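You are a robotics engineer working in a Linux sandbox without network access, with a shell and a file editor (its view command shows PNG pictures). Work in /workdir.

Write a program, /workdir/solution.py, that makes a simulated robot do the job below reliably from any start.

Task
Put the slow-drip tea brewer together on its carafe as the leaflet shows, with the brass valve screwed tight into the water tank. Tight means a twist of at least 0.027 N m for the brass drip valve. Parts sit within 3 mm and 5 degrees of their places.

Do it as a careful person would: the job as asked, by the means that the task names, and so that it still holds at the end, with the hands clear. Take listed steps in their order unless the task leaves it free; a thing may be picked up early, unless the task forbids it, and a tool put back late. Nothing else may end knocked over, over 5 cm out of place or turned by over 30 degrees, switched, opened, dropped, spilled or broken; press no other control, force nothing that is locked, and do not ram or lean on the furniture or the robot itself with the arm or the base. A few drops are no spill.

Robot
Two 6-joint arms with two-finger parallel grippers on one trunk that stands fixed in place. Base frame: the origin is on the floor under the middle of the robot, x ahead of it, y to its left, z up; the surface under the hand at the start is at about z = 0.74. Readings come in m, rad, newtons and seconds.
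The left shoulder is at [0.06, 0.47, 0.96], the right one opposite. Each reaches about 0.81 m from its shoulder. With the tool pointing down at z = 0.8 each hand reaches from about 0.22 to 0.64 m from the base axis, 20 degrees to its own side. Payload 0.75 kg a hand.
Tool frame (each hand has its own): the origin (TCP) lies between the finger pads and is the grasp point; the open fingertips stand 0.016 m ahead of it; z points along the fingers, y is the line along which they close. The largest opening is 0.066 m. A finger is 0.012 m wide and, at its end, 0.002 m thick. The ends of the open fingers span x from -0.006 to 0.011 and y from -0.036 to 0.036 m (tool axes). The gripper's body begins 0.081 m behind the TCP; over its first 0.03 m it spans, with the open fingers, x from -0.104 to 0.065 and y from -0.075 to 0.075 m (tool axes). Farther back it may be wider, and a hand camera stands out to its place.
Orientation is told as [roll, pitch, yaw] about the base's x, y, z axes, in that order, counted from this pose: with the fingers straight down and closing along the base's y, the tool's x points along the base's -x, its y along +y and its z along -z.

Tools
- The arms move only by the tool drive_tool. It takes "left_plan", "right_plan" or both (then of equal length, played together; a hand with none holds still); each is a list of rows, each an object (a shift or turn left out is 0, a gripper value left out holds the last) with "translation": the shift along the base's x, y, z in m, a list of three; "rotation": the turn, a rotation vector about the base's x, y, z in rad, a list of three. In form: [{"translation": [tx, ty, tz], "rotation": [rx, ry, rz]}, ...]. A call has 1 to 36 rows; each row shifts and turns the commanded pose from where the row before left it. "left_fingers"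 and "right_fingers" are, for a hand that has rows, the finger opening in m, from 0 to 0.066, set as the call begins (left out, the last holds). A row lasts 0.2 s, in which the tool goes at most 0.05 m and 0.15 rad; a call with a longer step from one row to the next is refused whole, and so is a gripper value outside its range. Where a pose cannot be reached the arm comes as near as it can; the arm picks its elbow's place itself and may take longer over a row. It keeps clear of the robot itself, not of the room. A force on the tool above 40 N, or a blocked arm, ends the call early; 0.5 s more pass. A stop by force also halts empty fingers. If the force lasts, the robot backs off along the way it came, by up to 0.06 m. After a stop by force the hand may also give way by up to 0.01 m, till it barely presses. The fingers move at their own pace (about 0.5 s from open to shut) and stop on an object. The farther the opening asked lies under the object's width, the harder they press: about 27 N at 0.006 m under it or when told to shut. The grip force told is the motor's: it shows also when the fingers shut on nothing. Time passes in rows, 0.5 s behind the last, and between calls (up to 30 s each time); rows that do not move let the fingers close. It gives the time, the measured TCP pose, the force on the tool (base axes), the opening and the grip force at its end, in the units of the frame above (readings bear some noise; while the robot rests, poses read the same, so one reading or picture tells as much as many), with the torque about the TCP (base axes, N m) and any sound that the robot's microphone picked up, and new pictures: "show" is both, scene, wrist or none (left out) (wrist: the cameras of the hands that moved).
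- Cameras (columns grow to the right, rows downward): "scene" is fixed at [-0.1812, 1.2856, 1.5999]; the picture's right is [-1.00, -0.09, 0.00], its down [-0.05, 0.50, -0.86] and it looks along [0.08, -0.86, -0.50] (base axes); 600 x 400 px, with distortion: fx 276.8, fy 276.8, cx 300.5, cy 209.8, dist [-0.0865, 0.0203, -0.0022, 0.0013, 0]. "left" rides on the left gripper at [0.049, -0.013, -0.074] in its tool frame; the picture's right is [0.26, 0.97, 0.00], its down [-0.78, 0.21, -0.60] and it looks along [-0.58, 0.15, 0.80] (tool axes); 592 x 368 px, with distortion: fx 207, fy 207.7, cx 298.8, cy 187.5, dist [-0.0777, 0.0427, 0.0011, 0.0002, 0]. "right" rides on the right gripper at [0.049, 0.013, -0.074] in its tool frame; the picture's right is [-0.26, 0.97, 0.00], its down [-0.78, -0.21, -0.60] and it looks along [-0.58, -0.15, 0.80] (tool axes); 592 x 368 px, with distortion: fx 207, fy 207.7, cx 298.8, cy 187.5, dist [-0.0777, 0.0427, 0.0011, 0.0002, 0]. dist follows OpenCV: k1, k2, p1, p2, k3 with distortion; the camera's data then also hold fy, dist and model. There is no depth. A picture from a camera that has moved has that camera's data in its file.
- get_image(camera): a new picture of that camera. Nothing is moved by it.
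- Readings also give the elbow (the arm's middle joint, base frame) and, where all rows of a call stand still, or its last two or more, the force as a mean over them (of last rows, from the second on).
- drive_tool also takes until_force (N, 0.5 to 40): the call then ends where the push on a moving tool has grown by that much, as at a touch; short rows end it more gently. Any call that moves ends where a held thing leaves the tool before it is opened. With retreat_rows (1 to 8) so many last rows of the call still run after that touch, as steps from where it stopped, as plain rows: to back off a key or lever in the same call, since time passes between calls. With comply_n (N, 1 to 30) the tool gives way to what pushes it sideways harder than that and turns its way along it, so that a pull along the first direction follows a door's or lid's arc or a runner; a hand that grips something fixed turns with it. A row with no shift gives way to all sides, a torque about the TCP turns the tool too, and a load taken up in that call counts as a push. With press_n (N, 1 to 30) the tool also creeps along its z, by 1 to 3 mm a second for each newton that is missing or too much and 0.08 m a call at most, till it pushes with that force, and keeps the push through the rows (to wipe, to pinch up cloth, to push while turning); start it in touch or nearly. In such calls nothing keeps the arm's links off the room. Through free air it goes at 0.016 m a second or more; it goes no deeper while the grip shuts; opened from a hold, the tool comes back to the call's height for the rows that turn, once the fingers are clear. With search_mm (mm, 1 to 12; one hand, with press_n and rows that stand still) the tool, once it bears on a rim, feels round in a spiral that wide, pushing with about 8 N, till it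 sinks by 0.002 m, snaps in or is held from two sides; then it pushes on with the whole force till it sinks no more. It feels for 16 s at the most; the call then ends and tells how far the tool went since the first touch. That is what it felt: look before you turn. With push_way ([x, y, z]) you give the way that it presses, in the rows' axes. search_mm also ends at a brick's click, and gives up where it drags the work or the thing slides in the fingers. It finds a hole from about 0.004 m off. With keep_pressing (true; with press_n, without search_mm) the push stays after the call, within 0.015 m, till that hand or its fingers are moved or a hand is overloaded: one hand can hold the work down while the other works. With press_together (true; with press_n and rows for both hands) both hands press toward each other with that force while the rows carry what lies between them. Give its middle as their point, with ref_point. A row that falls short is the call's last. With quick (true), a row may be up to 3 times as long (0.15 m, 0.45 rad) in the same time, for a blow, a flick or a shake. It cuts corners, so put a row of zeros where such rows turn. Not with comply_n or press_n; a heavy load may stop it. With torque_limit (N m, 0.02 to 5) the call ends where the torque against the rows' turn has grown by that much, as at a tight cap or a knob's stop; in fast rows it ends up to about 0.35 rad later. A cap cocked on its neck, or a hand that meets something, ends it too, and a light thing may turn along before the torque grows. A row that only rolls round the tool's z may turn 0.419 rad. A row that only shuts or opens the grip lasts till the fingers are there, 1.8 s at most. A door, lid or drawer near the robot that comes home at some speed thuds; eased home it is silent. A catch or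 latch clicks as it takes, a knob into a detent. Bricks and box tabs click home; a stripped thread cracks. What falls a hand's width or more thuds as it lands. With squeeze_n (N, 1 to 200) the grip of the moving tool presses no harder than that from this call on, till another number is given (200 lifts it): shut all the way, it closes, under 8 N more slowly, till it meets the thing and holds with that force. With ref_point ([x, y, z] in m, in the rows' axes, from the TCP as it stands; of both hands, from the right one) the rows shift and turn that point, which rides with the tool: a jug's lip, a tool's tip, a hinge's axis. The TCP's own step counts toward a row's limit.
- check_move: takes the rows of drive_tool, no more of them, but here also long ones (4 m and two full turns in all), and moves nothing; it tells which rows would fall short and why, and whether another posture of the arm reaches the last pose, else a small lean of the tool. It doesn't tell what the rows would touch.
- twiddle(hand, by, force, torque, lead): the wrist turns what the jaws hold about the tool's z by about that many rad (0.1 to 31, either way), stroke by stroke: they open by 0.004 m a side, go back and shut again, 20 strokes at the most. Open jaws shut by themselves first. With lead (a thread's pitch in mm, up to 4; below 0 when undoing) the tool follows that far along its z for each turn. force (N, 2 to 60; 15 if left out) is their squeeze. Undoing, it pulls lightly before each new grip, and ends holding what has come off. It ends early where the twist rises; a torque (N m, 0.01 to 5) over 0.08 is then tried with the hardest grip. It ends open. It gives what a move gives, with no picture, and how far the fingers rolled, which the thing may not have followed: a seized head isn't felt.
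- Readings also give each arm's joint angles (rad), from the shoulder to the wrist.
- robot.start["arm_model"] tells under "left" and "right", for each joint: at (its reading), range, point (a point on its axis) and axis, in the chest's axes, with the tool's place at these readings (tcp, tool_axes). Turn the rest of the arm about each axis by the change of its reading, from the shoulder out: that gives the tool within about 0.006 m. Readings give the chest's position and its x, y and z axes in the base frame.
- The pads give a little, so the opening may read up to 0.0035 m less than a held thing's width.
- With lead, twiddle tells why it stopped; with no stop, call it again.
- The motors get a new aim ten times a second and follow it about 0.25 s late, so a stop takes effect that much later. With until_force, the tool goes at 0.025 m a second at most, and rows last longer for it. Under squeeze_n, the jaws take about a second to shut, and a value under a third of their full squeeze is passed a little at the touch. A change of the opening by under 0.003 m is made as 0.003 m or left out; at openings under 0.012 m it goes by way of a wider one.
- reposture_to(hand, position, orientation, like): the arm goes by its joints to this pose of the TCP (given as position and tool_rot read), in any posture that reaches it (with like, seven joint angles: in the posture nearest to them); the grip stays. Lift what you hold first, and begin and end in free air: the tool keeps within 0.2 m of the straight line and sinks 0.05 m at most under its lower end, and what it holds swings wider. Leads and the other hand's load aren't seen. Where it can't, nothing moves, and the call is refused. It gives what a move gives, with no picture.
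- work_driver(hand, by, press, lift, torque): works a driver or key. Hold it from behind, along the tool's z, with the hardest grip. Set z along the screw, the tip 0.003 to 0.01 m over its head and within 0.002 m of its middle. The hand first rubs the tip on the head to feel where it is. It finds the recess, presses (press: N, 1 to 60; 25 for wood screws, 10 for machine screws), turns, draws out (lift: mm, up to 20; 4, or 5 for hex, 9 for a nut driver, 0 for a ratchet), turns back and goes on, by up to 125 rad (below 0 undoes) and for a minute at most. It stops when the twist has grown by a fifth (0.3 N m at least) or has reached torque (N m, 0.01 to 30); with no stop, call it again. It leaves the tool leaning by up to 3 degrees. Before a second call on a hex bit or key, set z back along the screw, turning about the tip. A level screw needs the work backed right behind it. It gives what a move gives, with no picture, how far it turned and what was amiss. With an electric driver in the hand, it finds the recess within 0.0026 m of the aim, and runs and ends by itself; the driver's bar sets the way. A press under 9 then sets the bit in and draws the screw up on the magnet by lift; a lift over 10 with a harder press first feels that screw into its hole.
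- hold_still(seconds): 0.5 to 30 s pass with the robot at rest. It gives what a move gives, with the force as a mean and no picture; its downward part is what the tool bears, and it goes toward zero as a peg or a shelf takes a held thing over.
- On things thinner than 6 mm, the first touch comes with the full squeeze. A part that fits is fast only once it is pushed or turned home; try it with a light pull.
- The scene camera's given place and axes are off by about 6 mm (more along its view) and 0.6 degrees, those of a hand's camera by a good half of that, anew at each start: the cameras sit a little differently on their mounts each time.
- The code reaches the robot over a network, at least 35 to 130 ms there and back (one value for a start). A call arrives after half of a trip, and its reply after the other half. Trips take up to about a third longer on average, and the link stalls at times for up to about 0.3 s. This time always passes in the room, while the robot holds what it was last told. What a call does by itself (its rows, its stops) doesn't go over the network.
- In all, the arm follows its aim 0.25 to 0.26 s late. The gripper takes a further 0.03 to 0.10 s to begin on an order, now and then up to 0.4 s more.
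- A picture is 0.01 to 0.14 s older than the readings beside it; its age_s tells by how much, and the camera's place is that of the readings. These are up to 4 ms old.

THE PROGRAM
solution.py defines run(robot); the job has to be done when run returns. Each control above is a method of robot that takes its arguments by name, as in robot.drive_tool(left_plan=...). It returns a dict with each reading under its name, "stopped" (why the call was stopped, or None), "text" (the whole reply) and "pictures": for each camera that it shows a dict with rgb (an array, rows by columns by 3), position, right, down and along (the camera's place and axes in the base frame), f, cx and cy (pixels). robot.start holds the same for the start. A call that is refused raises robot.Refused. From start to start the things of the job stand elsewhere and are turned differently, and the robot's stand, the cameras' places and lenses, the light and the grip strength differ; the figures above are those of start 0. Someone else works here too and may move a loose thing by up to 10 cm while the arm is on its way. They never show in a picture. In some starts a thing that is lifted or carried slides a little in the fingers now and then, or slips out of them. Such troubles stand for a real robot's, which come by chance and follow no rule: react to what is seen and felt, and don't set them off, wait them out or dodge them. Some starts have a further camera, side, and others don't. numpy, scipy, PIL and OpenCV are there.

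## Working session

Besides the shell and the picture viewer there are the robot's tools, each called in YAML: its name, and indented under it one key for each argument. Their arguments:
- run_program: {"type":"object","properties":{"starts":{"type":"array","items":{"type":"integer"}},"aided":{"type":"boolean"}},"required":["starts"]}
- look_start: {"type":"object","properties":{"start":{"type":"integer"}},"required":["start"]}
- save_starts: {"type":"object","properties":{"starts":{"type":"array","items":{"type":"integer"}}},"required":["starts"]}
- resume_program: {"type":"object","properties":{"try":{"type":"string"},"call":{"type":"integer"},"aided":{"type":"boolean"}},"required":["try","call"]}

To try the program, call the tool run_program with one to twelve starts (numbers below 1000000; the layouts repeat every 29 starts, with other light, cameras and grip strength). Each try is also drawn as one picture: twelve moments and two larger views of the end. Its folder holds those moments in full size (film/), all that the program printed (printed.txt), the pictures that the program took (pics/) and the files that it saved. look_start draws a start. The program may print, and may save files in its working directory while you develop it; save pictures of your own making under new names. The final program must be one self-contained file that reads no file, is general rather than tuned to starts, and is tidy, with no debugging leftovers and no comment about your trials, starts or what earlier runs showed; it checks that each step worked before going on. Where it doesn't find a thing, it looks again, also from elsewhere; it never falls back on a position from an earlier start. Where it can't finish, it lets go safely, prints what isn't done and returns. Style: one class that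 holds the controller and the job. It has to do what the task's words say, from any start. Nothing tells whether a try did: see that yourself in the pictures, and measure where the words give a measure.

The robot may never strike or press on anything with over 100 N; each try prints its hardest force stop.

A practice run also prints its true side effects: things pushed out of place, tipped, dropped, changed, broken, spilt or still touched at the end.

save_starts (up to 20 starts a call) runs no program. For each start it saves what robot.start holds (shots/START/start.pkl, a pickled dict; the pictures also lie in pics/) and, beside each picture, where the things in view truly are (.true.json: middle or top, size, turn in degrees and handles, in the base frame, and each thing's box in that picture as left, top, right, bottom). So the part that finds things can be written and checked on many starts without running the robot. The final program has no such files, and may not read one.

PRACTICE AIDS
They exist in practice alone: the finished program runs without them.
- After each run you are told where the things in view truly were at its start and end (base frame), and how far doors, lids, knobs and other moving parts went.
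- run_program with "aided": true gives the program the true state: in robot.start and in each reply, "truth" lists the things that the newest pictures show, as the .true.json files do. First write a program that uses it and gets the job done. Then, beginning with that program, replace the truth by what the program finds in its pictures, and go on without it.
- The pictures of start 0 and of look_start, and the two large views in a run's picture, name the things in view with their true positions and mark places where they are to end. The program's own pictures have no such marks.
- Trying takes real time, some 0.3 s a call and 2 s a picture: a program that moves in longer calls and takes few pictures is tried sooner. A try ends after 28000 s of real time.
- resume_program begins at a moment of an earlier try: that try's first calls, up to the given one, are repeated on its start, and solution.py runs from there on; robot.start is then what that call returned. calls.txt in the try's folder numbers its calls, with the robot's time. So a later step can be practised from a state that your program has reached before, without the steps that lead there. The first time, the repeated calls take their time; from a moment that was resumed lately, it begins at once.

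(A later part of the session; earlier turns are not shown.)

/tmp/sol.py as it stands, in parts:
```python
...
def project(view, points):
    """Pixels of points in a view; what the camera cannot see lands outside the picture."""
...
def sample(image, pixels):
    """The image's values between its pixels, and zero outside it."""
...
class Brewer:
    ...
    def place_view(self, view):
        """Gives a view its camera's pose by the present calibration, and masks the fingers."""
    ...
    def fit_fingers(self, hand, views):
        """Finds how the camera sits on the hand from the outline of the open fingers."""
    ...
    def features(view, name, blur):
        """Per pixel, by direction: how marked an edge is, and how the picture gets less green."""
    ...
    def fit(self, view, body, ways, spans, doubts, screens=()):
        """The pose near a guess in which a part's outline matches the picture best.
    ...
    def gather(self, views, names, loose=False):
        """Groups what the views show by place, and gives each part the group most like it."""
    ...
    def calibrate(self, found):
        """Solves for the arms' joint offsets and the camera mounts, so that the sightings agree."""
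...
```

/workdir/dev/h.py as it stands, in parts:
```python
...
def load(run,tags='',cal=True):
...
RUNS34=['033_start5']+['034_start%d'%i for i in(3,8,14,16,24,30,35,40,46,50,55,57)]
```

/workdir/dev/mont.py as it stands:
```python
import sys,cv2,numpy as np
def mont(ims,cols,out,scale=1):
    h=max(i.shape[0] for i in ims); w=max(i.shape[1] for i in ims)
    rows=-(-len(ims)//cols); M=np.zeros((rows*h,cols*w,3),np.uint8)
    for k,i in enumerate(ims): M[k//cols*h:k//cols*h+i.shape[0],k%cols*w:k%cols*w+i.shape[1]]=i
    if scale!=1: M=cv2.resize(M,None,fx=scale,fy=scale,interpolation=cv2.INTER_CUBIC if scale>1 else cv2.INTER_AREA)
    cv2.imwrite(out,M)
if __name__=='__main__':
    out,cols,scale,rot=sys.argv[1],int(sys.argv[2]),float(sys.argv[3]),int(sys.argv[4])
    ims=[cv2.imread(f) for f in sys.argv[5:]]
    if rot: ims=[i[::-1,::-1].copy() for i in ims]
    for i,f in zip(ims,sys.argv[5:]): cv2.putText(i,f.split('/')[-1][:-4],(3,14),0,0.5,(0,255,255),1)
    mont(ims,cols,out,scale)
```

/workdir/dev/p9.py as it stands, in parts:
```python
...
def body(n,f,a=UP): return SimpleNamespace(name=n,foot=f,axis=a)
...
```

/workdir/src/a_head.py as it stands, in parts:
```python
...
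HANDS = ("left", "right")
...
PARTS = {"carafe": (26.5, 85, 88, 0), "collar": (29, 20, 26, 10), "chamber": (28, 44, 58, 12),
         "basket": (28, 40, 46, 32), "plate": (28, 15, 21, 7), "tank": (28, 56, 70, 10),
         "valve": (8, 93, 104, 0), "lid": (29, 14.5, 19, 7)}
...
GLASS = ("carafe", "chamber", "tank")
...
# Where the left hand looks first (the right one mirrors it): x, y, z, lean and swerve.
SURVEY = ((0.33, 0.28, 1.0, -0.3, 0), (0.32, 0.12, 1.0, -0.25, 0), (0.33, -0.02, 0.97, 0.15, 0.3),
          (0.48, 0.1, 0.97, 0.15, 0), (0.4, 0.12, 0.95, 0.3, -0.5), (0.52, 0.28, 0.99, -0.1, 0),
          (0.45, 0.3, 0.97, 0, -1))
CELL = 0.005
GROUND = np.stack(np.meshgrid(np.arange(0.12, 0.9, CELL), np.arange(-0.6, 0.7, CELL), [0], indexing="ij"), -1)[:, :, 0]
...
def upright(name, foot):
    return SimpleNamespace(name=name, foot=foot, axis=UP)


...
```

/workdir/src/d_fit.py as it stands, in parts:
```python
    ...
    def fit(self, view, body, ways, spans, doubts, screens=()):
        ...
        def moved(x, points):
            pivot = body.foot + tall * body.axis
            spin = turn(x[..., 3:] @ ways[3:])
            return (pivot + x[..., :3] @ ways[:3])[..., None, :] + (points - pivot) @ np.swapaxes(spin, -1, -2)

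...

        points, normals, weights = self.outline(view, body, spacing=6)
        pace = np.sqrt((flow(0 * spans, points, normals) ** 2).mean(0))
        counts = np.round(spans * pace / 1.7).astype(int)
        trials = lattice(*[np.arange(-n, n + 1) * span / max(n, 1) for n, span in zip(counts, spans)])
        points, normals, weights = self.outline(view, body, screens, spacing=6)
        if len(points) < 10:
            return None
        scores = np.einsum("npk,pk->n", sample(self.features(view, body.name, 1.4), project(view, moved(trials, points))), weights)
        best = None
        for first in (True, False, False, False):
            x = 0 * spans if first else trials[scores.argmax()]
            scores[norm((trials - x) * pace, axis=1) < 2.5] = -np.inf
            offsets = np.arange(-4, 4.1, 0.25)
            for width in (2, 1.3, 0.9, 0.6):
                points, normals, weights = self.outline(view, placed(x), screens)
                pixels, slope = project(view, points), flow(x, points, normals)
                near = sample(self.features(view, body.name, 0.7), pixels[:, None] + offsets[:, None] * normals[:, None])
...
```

```bash
cd /workdir; ls runs/034_start8; cat runs/034_start8/printed.txt | cut -c1-200; for r in 3 8 16 30 35 40 46 50 57; do echo "== $r"; grep -E "turned|knob" runs/034_start$r/say.txt | cut -c1-190; done
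```

```text
calls.txt
film
film.png
log.pkl
pics
printed.txt
say.txt
solution.py
  call 421 drive_tool ['in row 7 (left hand): the torque grew by the amount asked; the']
DONE [array([-3.8, -4.6]), array([-4.8, -5.6]), array([-5.8, -5.6]), array([-6.8, -6.6]), array([-6.8, -6.6]), array([-6.8, -6.6]), array([-7.8, -7.6])]
== 3
== 8
366 knob left 0.01 0.0659 ('tank', [0.507, 0.282, 0.943], 0.908, 0, -178.0) ('valve', [0.507, 0.282, 0.966], 0.914, 0, -149.0)
373 turned 5 5.0 True left 0.0 0.0146 ('tank', [0.506, 0.281, 0.943], 0.908, 0, -179.0) ('valve', [0.506, 0.28, 0.965], 0.913, 0, -75.0)
379 knob left 0.01 0.0659 ('tank', [0.507, 0.28, 0.943], 0.908, 0, -179.0) ('valve', [0.507, 0.28, 0.965], 0.913, 0, -75.0)
385 turned 5 10.0 True left 0.01 0.0144 ('tank', [0.505, 0.279, 0.943], 0.908, 0, -180.0) ('valve', [0.505, 0.279, 0.964], 0.912, 0, 0.0)
391 knob left 0.01 0.0656 ('tank', [0.506, 0.278, 0.943], 0.908, 0, 180.0) ('valve', [0.506, 0.278, 0.964], 0.912, 0, 0.0)
398 turned 5 14.9 True left 0.02 0.0144 ('tank', [0.504, 0.277, 0.943], 0.908, 0, 62.0) ('valve', [0.504, 0.277, 0.963], 0.911, 0, 91.0)
404 knob left 0.01 0.0658 ('tank', [0.505, 0.277, 0.943], 0.908, 0, 61.0) ('valve', [0.505, 0.277, 0.963], 0.911, 0, 91.0)
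411 turned 10 19.9 True left 0.01 0.0144 ('tank', [0.502, 0.275, 0.943], 0.908, 0, 179.0) ('valve', [0.502, 0.275, 0.963], 0.911, 0, -152.0)
417 knob left 0.0 0.0659 ('tank', [0.503, 0.275, 0.943], 0.908, 0, 179.0) ('valve', [0.503, 0.275, 0.963], 0.911, 0, -152.0)
423 turned 14 20.3 False left 0.0 0.0144 ('tank', [0.501, 0.274, 0.943], 0.908, 0, 172.0) ('valve', [0.501, 0.274, 0.964], 0.911, 0, -158.0)
== 16
362 knob left 0.01 0.066 ('tank', [0.517, 0.304, 0.943], 0.908, 0, 49.0) ('valve', [0.517, 0.304, 0.966], 0.914, 0, -3.0)
370 turned 5 5.0 True left 0.01 0.0146 ('tank', [0.515, 0.305, 0.943], 0.908, 1, 46.0) ('valve', [0.516, 0.305, 0.966], 0.913, 1, 68.0)
376 knob left 0.01 0.066 ('tank', [0.514, 0.305, 0.943], 0.908, 0, 45.0) ('valve', [0.514, 0.305, 0.965], 0.913, 0, 68.0)
383 turned 5 9.9 True left 0.01 0.0146 ('tank', [0.513, 0.306, 0.943], 0.908, 1, 44.0) ('valve', [0.514, 0.307, 0.964], 0.912, 1, 145.0)
389 knob left 0.01 0.0656 ('tank', [0.514, 0.307, 0.943], 0.908, 0, 44.0) ('valve', [0.514, 0.307, 0.964], 0.912, 0, 145.0)
396 turned 5 14.9 True left 0.0 0.0146 ('tank', [0.514, 0.309, 0.943], 0.908, 0, -90.0) ('valve', [0.514, 0.309, 0.963], 0.911, 0, -142.0)
402 knob left 0.0 0.066 ('tank', [0.514, 0.309, 0.943], 0.908, 0, -90.0) ('valve', [0.514, 0.309, 0.963], 0.911, 0, -142.0)
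414 turned 10 19.8 True left 0.02 0.0143 ('tank', [0.513, 0.312, 0.943], 0.908, 1, 4.0) ('valve', [0.514, 0.312, 0.964], 0.912, 1, -48.0)
420 knob left 0.01 0.066 ('tank', [0.51, 0.313, 0.943], 0.908, 0, 4.0) ('valve', [0.51, 0.313, 0.963], 0.911, 0, -48.0)
431 turned 14 20.1 False left 0.01 0.0143 ('tank', [0.51, 0.313, 0.943], 0.908, 0, 1.0) ('valve', [0.51, 0.313, 0.963], 0.911, 0, -51.0)
== 30
291 knob left 0.03 0.0659 ('tank', [0.345, 0.075, 0.943], 0.908, 0, 121.0) ('valve', [0.345, 0.075, 0.966], 0.914, 0, -130.0)
299 turned 5 5.0 True left 0.01 0.0144 ('tank', [0.348, 0.074, 0.943], 0.908, 1, 120.0) ('valve', [0.348, 0.074, 0.965], 0.913, 1, -59.0)
305 knob left 0.01 0.0659 ('tank', [0.345, 0.075, 0.943], 0.908, 0, 120.0) ('valve', [0.345, 0.075, 0.965], 0.913, 0, -59.0)
311 turned 5 10.0 True left 0.01 0.0144 ('tank', [0.348, 0.074, 0.943], 0.908, 0, 121.0) ('valve', [0.348, 0.074, 0.964], 0.912, 1, 16.0)
317 knob left 0.0 0.0659 ('tank', [0.345, 0.075, 0.943], 0.908, 0, 120.0) ('valve', [0.345, 0.075, 0.964], 0.912, 0, 16.0)
325 turned 5 13.3 False left 0.0 0.0144 ('tank', [0.347, 0.077, 0.943], 0.908, 0, 73.0) ('valve', [0.347, 0.077, 0.964], 0.912, 0, -178.0)
331 knob left 0.0 0.0659 ('tank', [0.345, 0.077, 0.943], 0.908, 0, 74.0) ('valve', [0.345, 0.077, 0.963], 0.911, 0, -178.0)
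339 turned 10 14.2 False left 0.0 0.0144 ('tank', [0.348, 0.076, 0.943], 0.908, 0, 41.0) ('valve', [0.348, 0.076, 0.964], 0.911, 0, 149.0)
345 knob left 0.0 0.0659 ('tank', [0.345, 0.077, 0.943], 0.908, 0, 41.0) ('valve', [0.345, 0.077, 0.963], 0.911, 0, 150.0)
356 turned 14 14.4 False left 0.01 0.0144 ('tank', [0.345, 0.078, 0.943], 0.908, 0, 41.0) ('valve', [0.346, 0.078, 0.964], 0.911, 0, 150.0)
== 35
338 knob left 0.01 0.0657 ('tank', [0.368, 0.151, 0.943], 0.908, 0, 165.0) ('valve', [0.368, 0.151, 0.966], 0.914, 0, -123.0)
344 turned 5 4.9 True left 0.01 0.0143 ('tank', [0.373, 0.152, 0.943], 0.908, 0, 162.0) ('valve', [0.373, 0.152, 0.965], 0.913, 1, -50.0)
350 knob left 0.01 0.0657 ('tank', [0.369, 0.153, 0.943], 0.908, 0, 162.0) ('valve', [0.369, 0.153, 0.965], 0.913, 0, -50.0)
358 turned 5 9.9 True left 0.0 0.0146 ('tank', [0.373, 0.153, 0.943], 0.908, 1, 162.0) ('valve', [0.374, 0.153, 0.964], 0.912, 1, 27.0)
364 knob left 0.0 0.066 ('tank', [0.37, 0.153, 0.943], 0.908, 0, 162.0) ('valve', [0.37, 0.153, 0.964], 0.912, 0, 27.0)
370 turned 5 14.8 True left 0.01 0.0143 ('tank', [0.376, 0.155, 0.943], 0.908, 0, 30.0) ('valve', [0.376, 0.155, 0.963], 0.911, 0, 102.0)
376 knob left 0.01 0.0657 ('tank', [0.376, 0.155, 0.943], 0.908, 0, 30.0) ('valve', [0.376, 0.155, 0.963], 0.911, 0, 102.0)
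383 turned 10 15.1 False left 0.01 0.0143 ('tank', [0.38, 0.156, 0.943], 0.908, 1, 22.0) ('valve', [0.38, 0.156, 0.964], 0.912, 1, 95.0)
389 knob left 0.01 0.066 ('tank', [0.376, 0.158, 0.943], 0.908, 0, 23.0) ('valve', [0.376, 0.158, 0.963], 0.911, 0, 96.0)
396 turned 14 15.2 False left 0.01 0.0146 ('tank', [0.379, 0.158, 0.943], 0.908, 0, 23.0) ('valve', [0.379, 0.158, 0.964], 0.912, 0, 98.0)
== 40
308 knob left 0.01 0.0656 ('tank', [0.419, 0.136, 0.943], 0.908, 0, 20.0) ('valve', [0.419, 0.136, 0.966], 0.914, 0, -108.0)
319 turned 5 4.9 True left 0.0 0.0146 ('tank', [0.42, 0.136, 0.943], 0.908, 0, 20.0) ('valve', [0.42, 0.136, 0.965], 0.913, 0, -30.0)
325 knob left 0.01 0.0659 ('tank', [0.42, 0.136, 0.943], 0.908, 0, 20.0) ('valve', [0.42, 0.136, 0.965], 0.913, 0, -31.0)
332 turned 5 9.9 True left 0.01 0.0143 ('tank', [0.421, 0.136, 0.943], 0.908, 1, 20.0) ('valve', [0.421, 0.135, 0.964], 0.912, 1, 45.0)
338 knob left 0.0 0.0656 ('tank', [0.419, 0.138, 0.943], 0.908, 0, 20.0) ('valve', [0.419, 0.138, 0.964], 0.912, 0, 45.0)
344 turned 5 13.1 False left 0.01 0.0143 ('tank', [0.422, 0.138, 0.943], 0.908, 0, 1.0) ('valve', [0.422, 0.138, 0.963], 0.911, 0, -127.0)
350 knob left 0.0 0.0659 ('tank', [0.421, 0.138, 0.943], 0.908, 0, 1.0) ('valve', [0.421, 0.138, 0.963], 0.911, 0, -127.0)
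356 turned 10 13.2 False left 0.01 0.0143 ('tank', [0.422, 0.138, 0.943], 0.908, 0, 0.0) ('valve', [0.422, 0.138, 0.963], 0.911, 0, -128.0)
362 knob left 0.01 0.0656 ('tank', [0.421, 0.138, 0.943], 0.908, 0, 0.0) ('valve', [0.421, 0.138, 0.963], 0.911, 0, -128.0)
371 turned 14 13.3 False left 0.01 0.0143 ('tank', [0.422, 0.138, 0.943], 0.908, 0, -1.0) ('valve', [0.422, 0.138, 0.964], 0.911, 0, -129.0)
== 46
295 knob left 0.0 0.066 ('tank', [0.462, 0.193, 0.943], 0.908, 0, -3.0) ('valve', [0.462, 0.193, 0.966], 0.914, 0, 160.0)
305 turned 5 5.0 True left 0.01 0.0144 ('tank', [0.463, 0.194, 0.943], 0.908, 0, -4.0) ('valve', [0.463, 0.194, 0.965], 0.913, 0, -132.0)
311 knob left 0.01 0.0657 ('tank', [0.463, 0.194, 0.943], 0.908, 0, -4.0) ('valve', [0.463, 0.194, 0.965], 0.913, 0, -132.0)
318 turned 5 10.1 True left 0.0 0.0144 ('tank', [0.463, 0.194, 0.943], 0.908, 0, -5.0) ('valve', [0.464, 0.194, 0.964], 0.912, 0, -62.0)
324 knob left 0.0 0.0657 ('tank', [0.463, 0.194, 0.943], 0.908, 0, -5.0) ('valve', [0.463, 0.194, 0.964], 0.912, 0, -62.0)
330 turned 5 12.8 False left 0.01 0.0144 ('tank', [0.464, 0.194, 0.943], 0.908, 0, -16.0) ('valve', [0.464, 0.194, 0.963], 0.911, 0, 148.0)
336 knob left 0.01 0.066 ('tank', [0.464, 0.194, 0.943], 0.908, 0, -16.0) ('valve', [0.464, 0.194, 0.963], 0.911, 0, 148.0)
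342 turned 10 13.0 False left 0.0 0.0144 ('tank', [0.465, 0.194, 0.943], 0.908, 0, -17.0) ('valve', [0.465, 0.194, 0.963], 0.911, 0, 146.0)
348 knob left 0.0 0.066 ('tank', [0.464, 0.194, 0.943], 0.908, 0, -17.0) ('valve', [0.464, 0.194, 0.963], 0.911, 0, 146.0)
354 turned 14 13.1 False left 0.01 0.0144 ('tank', [0.464, 0.194, 0.943], 0.908, 0, -17.0) ('valve', [0.464, 0.194, 0.963], 0.911, 0, 146.0)
== 50
293 knob left 0.01 0.0659 ('tank', [0.344, 0.077, 0.943], 0.908, 0, -106.0) ('valve', [0.344, 0.077, 0.966], 0.914, 0, -79.0)
300 turned 5 5.0 True left 0.01 0.0145 ('tank', [0.344, 0.076, 0.943], 0.908, 0, -106.0) ('valve', [0.344, 0.076, 0.965], 0.913, 0, -5.0)
306 knob left 0.0 0.066 ('tank', [0.344, 0.077, 0.943], 0.908, 0, -106.0) ('valve', [0.344, 0.077, 0.965], 0.913, 0, -5.0)
313 turned 5 10.1 True left 0.0 0.0145 ('tank', [0.344, 0.078, 0.943], 0.908, 0, -107.0) ('valve', [0.344, 0.078, 0.964], 0.912, 0, 59.0)
319 knob left 0.01 0.0658 ('tank', [0.344, 0.078, 0.943], 0.908, 0, -107.0) ('valve', [0.344, 0.078, 0.964], 0.912, 0, 59.0)
328 turned 5 15.1 True left 0.01 0.0145 ('tank', [0.345, 0.078, 0.943], 0.908, 0, 123.0) ('valve', [0.345, 0.078, 0.963], 0.911, 0, 150.0)
334 knob left 0.0 0.0658 ('tank', [0.345, 0.078, 0.943], 0.908, 0, 122.0) ('valve', [0.345, 0.078, 0.963], 0.911, 0, 149.0)
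341 turned 10 15.5 False left 0.01 0.0145 ('tank', [0.345, 0.079, 0.943], 0.908, 0, 114.0) ('valve', [0.345, 0.079, 0.964], 0.912, 0, 142.0)
347 knob left 0.0 0.0658 ('tank', [0.346, 0.078, 0.943], 0.908, 0, 114.0) ('valve', [0.346, 0.078, 0.963], 0.911, 0, 142.0)
353 turned 14 17.6 True left 0.04 0.0115 ('tank', [0.346, 0.079, 0.943], 0.908, 0, 24.0) ('valve', [0.346, 0.079, 0.963], 0.911, 0, 51.0)
358 knob left 0.0 0.0659 ('tank', [0.345, 0.075, 0.943], 0.908, 0, 24.0) ('valve', [0.345, 0.075, 0.963], 0.911, 0, 51.0)
364 turned 17 19.6 True left 0.06 0.009 ('tank', [0.347, 0.074, 0.943], 0.908, 0, -69.0) ('valve', [0.347, 0.074, 0.963], 0.911, 0, -42.0)
369 knob left 0.01 0.0319 ('tank', [0.347, 0.079, 0.981], 0.944, 3, 48.0) ('valve', [0.346, 0.078, 1.001], 0.949, 3, 75.0)
== 57
260 knob left 0.01 0.066 ('tank', [0.334, 0.124, 0.943], 0.908, 0, 166.0) ('valve', [0.334, 0.124, 0.966], 0.914, 0, -154.0)
266 turned 5 5.0 True left 0.01 0.0143 ('tank', [0.334, 0.124, 0.943], 0.908, 0, 166.0) ('valve', [0.334, 0.124, 0.965], 0.913, 0, -82.0)
272 knob left 0.0 0.066 ('tank', [0.334, 0.124, 0.943], 0.908, 0, 166.0) ('valve', [0.334, 0.124, 0.965], 0.913, 0, -82.0)
278 turned 5 10.0 True left 0.0 0.0143 ('tank', [0.336, 0.124, 0.943], 0.908, 0, 166.0) ('valve', [0.336, 0.124, 0.964], 0.912, 0, -7.0)
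284 knob left 0.01 0.066 ('tank', [0.335, 0.124, 0.943], 0.908, 0, 166.0) ('valve', [0.335, 0.124, 0.964], 0.912, 0, -7.0)
291 turned 5 15.0 True left 0.01 0.0143 ('tank', [0.339, 0.126, 0.943], 0.908, 0, 24.0) ('valve', [0.339, 0.126, 0.963], 0.911, 0, 65.0)
297 knob left 0.0 0.066 ('tank', [0.339, 0.127, 0.943], 0.908, 0, 25.0) ('valve', [0.339, 0.127, 0.963], 0.911, 0, 65.0)
304 turned 10 15.2 False left 0.0 0.0143 ('tank', [0.339, 0.127, 0.943], 0.908, 0, 23.0) ('valve', [0.34, 0.127, 0.964], 0.912, 0, 64.0)
310 knob left 0.01 0.066 ('tank', [0.336, 0.126, 0.943], 0.908, 0, 23.0) ('valve', [0.336, 0.126, 0.963], 0.911, 0, 64.0)
316 turned 14 15.4 False left 0.01 0.0143 ('tank', [0.336, 0.126, 0.943], 0.908, 0, 21.0) ('valve', [0.336, 0.126, 0.964], 0.911, 0, 64.0)
```

```bash
cd /workdir; python - <<'E'
import re
s=open('src/a_head.py').read()
i=s.index('SURVEY = ('); j=s.index('CELL = 0.005')
s=s[:i]+'''SURVEY = ((0.3, 0.3, 1.02, -0.3, -1), (0.33, 0.28, 1.0, -0.3, 0), (0.38, 0.2, 0.97, -0.3, 0.5),
          (0.32, 0.12, 1.0, -0.25, 0), (0.33, -0.02, 0.97, 0.15, 0.3), (0.4, 0.12, 0.95, 0.3, -0.5),
          (0.48, 0.1, 0.97, 0.15, 0), (0.54, 0.3, 1.02, -0.1, 1), (0.52, 0.28, 0.99, -0.1, 0),
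          (0.47, 0.4, 0.97, 0, -0.6))
'''+s[j:]
open('src/a_head.py','w').write(s)
E
cd dev; cat > q3.py <<'E'
from h import *
from multiprocessing import Pool
import collections
W=np.eye(3)[[0,1,2,0,1]]
def go(run):
    b,V=load(run,'^survey|^pick|^back',cal=False); S=[v for v in V if v.tag=='survey']; out=[]; rng=np.random.default_rng(0)
    for h in HANDS: b.fit_fingers(h,[v for v in S if v.hand==h])
    for names,loose in ([n for n in PARTS if n not in GLASS],True),(list(PARTS),False): b.calibrate(b.gather(S,names,loose))
    for v in V:
        if v.tag=='survey': continue
        b.place_view(v); n=v.tag.split()[1]; f=v.truth.get(n)
        if f is None or v.raw[n]['tilt']>2 or norm(f-v.tool[0])>0.2: continue
        r=b.fit(v,upright(n,f),W,[.025,.025,.008,0,0],[.03,.03,.008,.05,.05])
        a=rng.uniform(0,7); d=rng.uniform(0.035,0.08); g=f+d*np.array([np.cos(a),np.sin(a),0])
        w=b.fit(v,upright(n,g),W,[.025,.025,.004,0,0],[.03,.03,.004,.02,.02])
        wrong=w.score if w and norm(w.foot-r.foot)>0.004 and min(norm(w.foot[:2]-t[:2]) for m,t in v.truth.items())>0.015 else 0
        out.append((run,v.hand,n,v.tag[:4]+('T' if f[2]>0.8 else ''),r.score,wrong,(r.foot-f)[2]*1e3,np.degrees(np.arccos(r.axis[2])),w.shown if w else 0)); v.features.clear()
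    return out
if __name__=='__main__':
    cv2.setNumThreads(1); np.set_printoptions(precision=2)
    with Pool(2) as p: R=sum(p.map(go,RUNS34),[])
    for n in PARTS:
        for t in 'pick','backT':
            A=np.array([r[4:] for r in R if r[2]==n and r[3]==t])
            if len(A): print(n,t,len(A),'true',np.sort(A[:,0])[:3],'false',np.sort(A[:,1])[-3:],'z',np.percentile(A[:,2],[0,50,100]).round(1),'tilt',np.percentile(A[:,3],[50,100]).round(1))
E
OMP_NUM_THREADS=1 python q3.py
```

```text
Still running in the background as job /tmp/bash_jobs.1000/798a2825bb49 (pid 5650).
```

```bash
cd /workdir/dev; cat p9.py; sed -n 1,200p ../runs/034_start55/printed.txt | cut -c1-200; grep -h "slid" ../runs/034_start*/printed.txt | cut -c1-120
```

```text
from h import *
from multiprocessing import Pool
W=np.vstack([np.eye(3),np.eye(3)[:2]])
def body(n,f,a=UP): return SimpleNamespace(name=n,foot=f,axis=a)
def go(run):
    b,V=load(run,'^(shut|aside|near|down)'); out=[]; rng=np.random.default_rng(0)
    for v in V:
        n=v.tag.split()[-1]; l=v.meta['load']; P,Q=v.tool
        if v.gap<0.01: continue
        t=time.process_time(); f=v.truth[n]
        h=b.fit(v,body(n,P+Q@(l.foot*[1,0,1]+rng.uniform(-0.008,0.008,3)*[1,0,1]),Q@l.axis),np.vstack([Q.T,Q.T[:2]]),[0.012,0,0.016,0,0.2],[0.01,0.001,0.01,0.02,0.1]); t=time.process_time()-t
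        top=None
        if v.meta['built'] and f[2]>0.81 and n!='carafe':
            m=[x for x in v.meta['built'] if x!='valve'][-1]
            if m in v.truth and norm(v.truth[m][:2]-f[:2])<0.06:
                top=b.fit(v,body(m,v.truth[m]+np.r_[rng.uniform(-0.006,0.006,2),0]),W,[0.012,0.012,0.003,0,0],[0.01,0.01,0.003,0.015,0.015],[h])
        v.features={}; out.append((n,v,h,top,t))
    return out
if __name__=='__main__':
    cv2.setNumThreads(1)
    with Pool(2) as p: D=sum(p.map(go,RUNS34),[])
    pickle.dump(D,open('/tmp/E.pkl','wb'))
    for n in PARTS:
        S=[(v,r,t) for m,v,r,_,t in D if m==n]
        d=np.array([(r.foot-v.truth[n])@v.tool[1] for v,r,t in S])*1e3; sc=np.array([r.score for v,r,t in S]); tl=np.degrees([np.arccos(r.axis[2]) for v,r,t in S])-[v.raw[n]['tilt'] for v,r,t in S]
        print(n,len(d),np.median(d,0),d.std(0),'score',(np.percentile(sc,[0,10,50])*100),'tilt',np.percentile(tl,[0,50,100]),'y',np.percentile([(r.foot+r.axis*PARTS[n][1]*MM-v.tool[0])@v.tool[1][:,1]*1e3 for v,r,t in S],[0,50,100]),'%.2fs'%np.mean([t for v,r,t in S]),[(v.run[9:],v.k) for (v,r,t),e in zip(S,d) if norm(e)>7])
        for tag in('aside','near'):
            S=[(v,r,top) for m,v,r,top,t in D if m==n and top and v.tag.startswith(tag)]
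            if not S: continue
            def loc(v,e): y=v.tool[1][:,1]; x=unit(np.cross(y,UP)); return np.array([e@x,e@y,e[2]])*1e3
            e=np.array([loc(v,r.foot-top.foot-top.axis*TALL[top.name]*MM-(v.truth[n]-v.truth[top.name]-UP*TALL[top.name]*MM)) for v,r,top in S])
            print('     ',tag,len(e),e.mean(0),e.std(0),'score',np.percentile([t.score*100 for v,r,t in S],[0,50]),'seen',np.percentile([t.seen for v,r,t in S],[0,50]),'sd',np.percentile([np.sqrt(np.diag(t.spread)[:2].sum())*1e3 for v,r,t in S],[50,100]),[(v.run[9:],v.k,x.round(1).tolist()) for (v,r,t),x in zip(S,e) if norm(x[:2])>2])
  slid 125 chamber aside chamber [ 6.5 -0.5 12.5] tilt 1
  call 204 drive_tool ['in row 4 (right hand): the held thing left the tool; the comma']
the tank did not come up
  search tank [ 359.8 -178.2  740. ] ([0.359, -0.176, 0.775], 0)
  call 223 drive_tool ['in row 23 (right hand): the held thing left the tool; the comm', 'heard thud']
the right hand was stopped on its way: stopped in row 23 (right hand): the held thing left the tool; the commanded pose is now the measured one
  search tank [361.1  33.6 740. ] ([0.494, -0.084, 0.768], 90)
trouble tipped ['carafe', 'collar', 'chamber', 'basket', 'plate']
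  slid 125 chamber aside chamber [ 6.5 -0.5 12.5] tilt 1
```

```bash
cat /tmp/bash_jobs.1000/798a2825bb49/stdout /tmp/bash_jobs.1000/798a2825bb49/stderr; ps aux | grep q3 | head; free -m; cd /workdir; grep -h -E "left the tool|search|moved|not where" runs/034_start*/printed.txt runs/033*/printed.txt | cut -c1-140
```

```text
agent     5906  0.0  0.0   4320  2636 ?        S    03:24   0:00 grep q3
               total        used        free      shared  buff/cache   available
Mem:            3984         371        3706          13          61        3613
Swap:              0           0           0
the lid is not where it was
  search lid [467. 309. 740.] ([0.473, 0.238, 0.749], 0)
  call 94 drive_tool ['in row 1 (right hand): the held thing left the tool; the comma']
the right hand was stopped on its way: stopped in row 1 (right hand): the held thing left the tool; the commanded pose is now the measured o
  search carafe [ 403.6 -347.6  740. ] ([0.4, -0.343, 0.784], 0)
the collar is not where it was
  search collar [403.2  31.6 740. ] ([0.335, 0.042, 0.753], 0)
  call 121 drive_tool ['in row 4 (left hand): the held thing left the tool; the comman']
  search collar [330.1  38.7 740. ] ([0.348, 0.036, 0.753], 0)
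  call 139 drive_tool ['in row 5 (left hand): the held thing left the tool; the comman']
  search collar [344.6  34.2 740. ] ([0.333, 0.027, 0.753], 0)
  call 257 drive_tool ['in row 5 (left hand): the held thing left the tool; the comman']
  search valve [451.2 325.8 740. ] ([0.451, 0.326, 0.803], 0)
  call 202 drive_tool ['in row 6 (right hand): the held thing left the tool; the comma', 'heard thud']
the right hand was stopped on its way: stopped in row 6 (right hand): the held thing left the tool; the commanded pose is now the measured o
  search plate [ 441.9 -220.3  740. ] ([0.493, -0.244, 0.751], 0)
  search valve [345.  75. 911.] ([0.346, 0.077, 1.051], 3)
  call 204 drive_tool ['in row 4 (right hand): the held thing left the tool; the comma']
  search tank [ 359.8 -178.2  740. ] ([0.359, -0.176, 0.775], 0)
  call 223 drive_tool ['in row 23 (right hand): the held thing left the tool; the comm', 'heard thud']
the right hand was stopped on its way: stopped in row 23 (right hand): the held thing left the tool; the commanded pose is now the measured 
  search tank [361.1  33.6 740. ] ([0.494, -0.084, 0.768], 90)
the carafe is not where it was
  search carafe [ 577.  -155.4  740. ] ([0.636, -0.224, 0.784], 0)
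  call 59 drive_tool ['in row 8 (left hand): the held thing left the tool; the comman']
the left hand was stopped on its way: stopped in row 8 (left hand): the held thing left the tool; the commanded pose is now the measured one
  search carafe [301.9  49.3 740. ] ([0.303, 0.031, 0.784], 0)
```

```bash
kill -- -$(cat /tmp/bash_jobs.1000/798a2825bb49/pid); cd /workdir; python - <<'E'
s=open('src/d_fit.py').read()
s=s.replace('''        scores = np.einsum("npk,pk->n", sample(self.features(view, body.name, 1.4), project(view, moved(trials, points))), weights)
''','''        coarse = self.features(view, body.name, 1.4)
        scores = np.concatenate([np.einsum("npk,pk->n", sample(coarse, project(view, moved(some, points))), weights)
                                 for some in np.array_split(trials, len(trials) // 500 + 1)])
''')
open('src/d_fit.py','w').write(s)
E
cd dev; time OMP_NUM_THREADS=1 timeout 560 python q3.py
```

```text
carafe pick 33 true [0.61 0.68 0.7 ] false [0.21 0.22 0.28] z [-2.5  0.3  2.3] tilt [0.3 0.8]
collar pick 34 true [0.69 0.7  0.72] false [0.36 0.36 0.62] z [-1.6  0.1  2.6] tilt [0.6 2.8]
collar backT 12 true [1.19 1.23 1.25] false [0.15 0.28 0.31] z [-0.9  0.4  2. ] tilt [1.4 2.4]
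chamber pick 30 true [0.9  0.95 0.96] false [0.18 0.2  0.26] z [-1.   0.8  2.1] tilt [0.4 0.8]
chamber backT 12 true [0.75 0.84 0.86] false [0.16 0.18 0.2 ] z [-1.4  0.2  2. ] tilt [0.5 0.8]
basket pick 30 true [0.8  0.94 0.94] false [0.28 0.3  0.4 ] z [-3.7 -0.4  1.4] tilt [1.  5.5]
basket backT 12 true [0.89 0.94 0.95] false [0.18 0.23 0.29] z [-3.3 -1.3  0.4] tilt [0.8 4.4]
plate pick 38 true [0.86 0.89 0.95] false [0.26 0.31 0.37] z [-4.3 -0.8  0.6] tilt [0.5 1.8]
plate backT 11 true [1.02 1.06 1.08] false [0.18 0.21 0.37] z [-3.3 -2.  -0.6] tilt [0.7 2.1]
tank pick 32 true [0.71 0.74 0.77] false [0.17 0.18 0.27] z [-3.  -0.2  2.3] tilt [0.2 0.6]
tank backT 9 true [0.7  0.71 0.71] false [0.19 0.22 0.32] z [-1.7 -0.6  1.1] tilt [0.5 0.7]
valve pick 20 true [0.84 0.84 0.85] false [0.32 0.35 0.36] z [-1.7 -0.1  2.9] tilt [0.4 1. ]
valve backT 9 true [1.13 1.15 1.16] false [0.29 0.3  0.33] z [-4.  -2.6  0.1] tilt [0.5 0.8]
lid pick 25 true [0.99 1.25 1.25] false [0.26 0.3  0.31] z [-0.8  1.2  2.2] tilt [0.5 1.3]
lid backT 8 true [1.06 1.06 1.12] false [0.17 0.23 0.28] z [-2.6 -1.   0.4] tilt [2.1 2.6]
real	3m37.340s
user	6m23.186s
sys	0m3.011s
```

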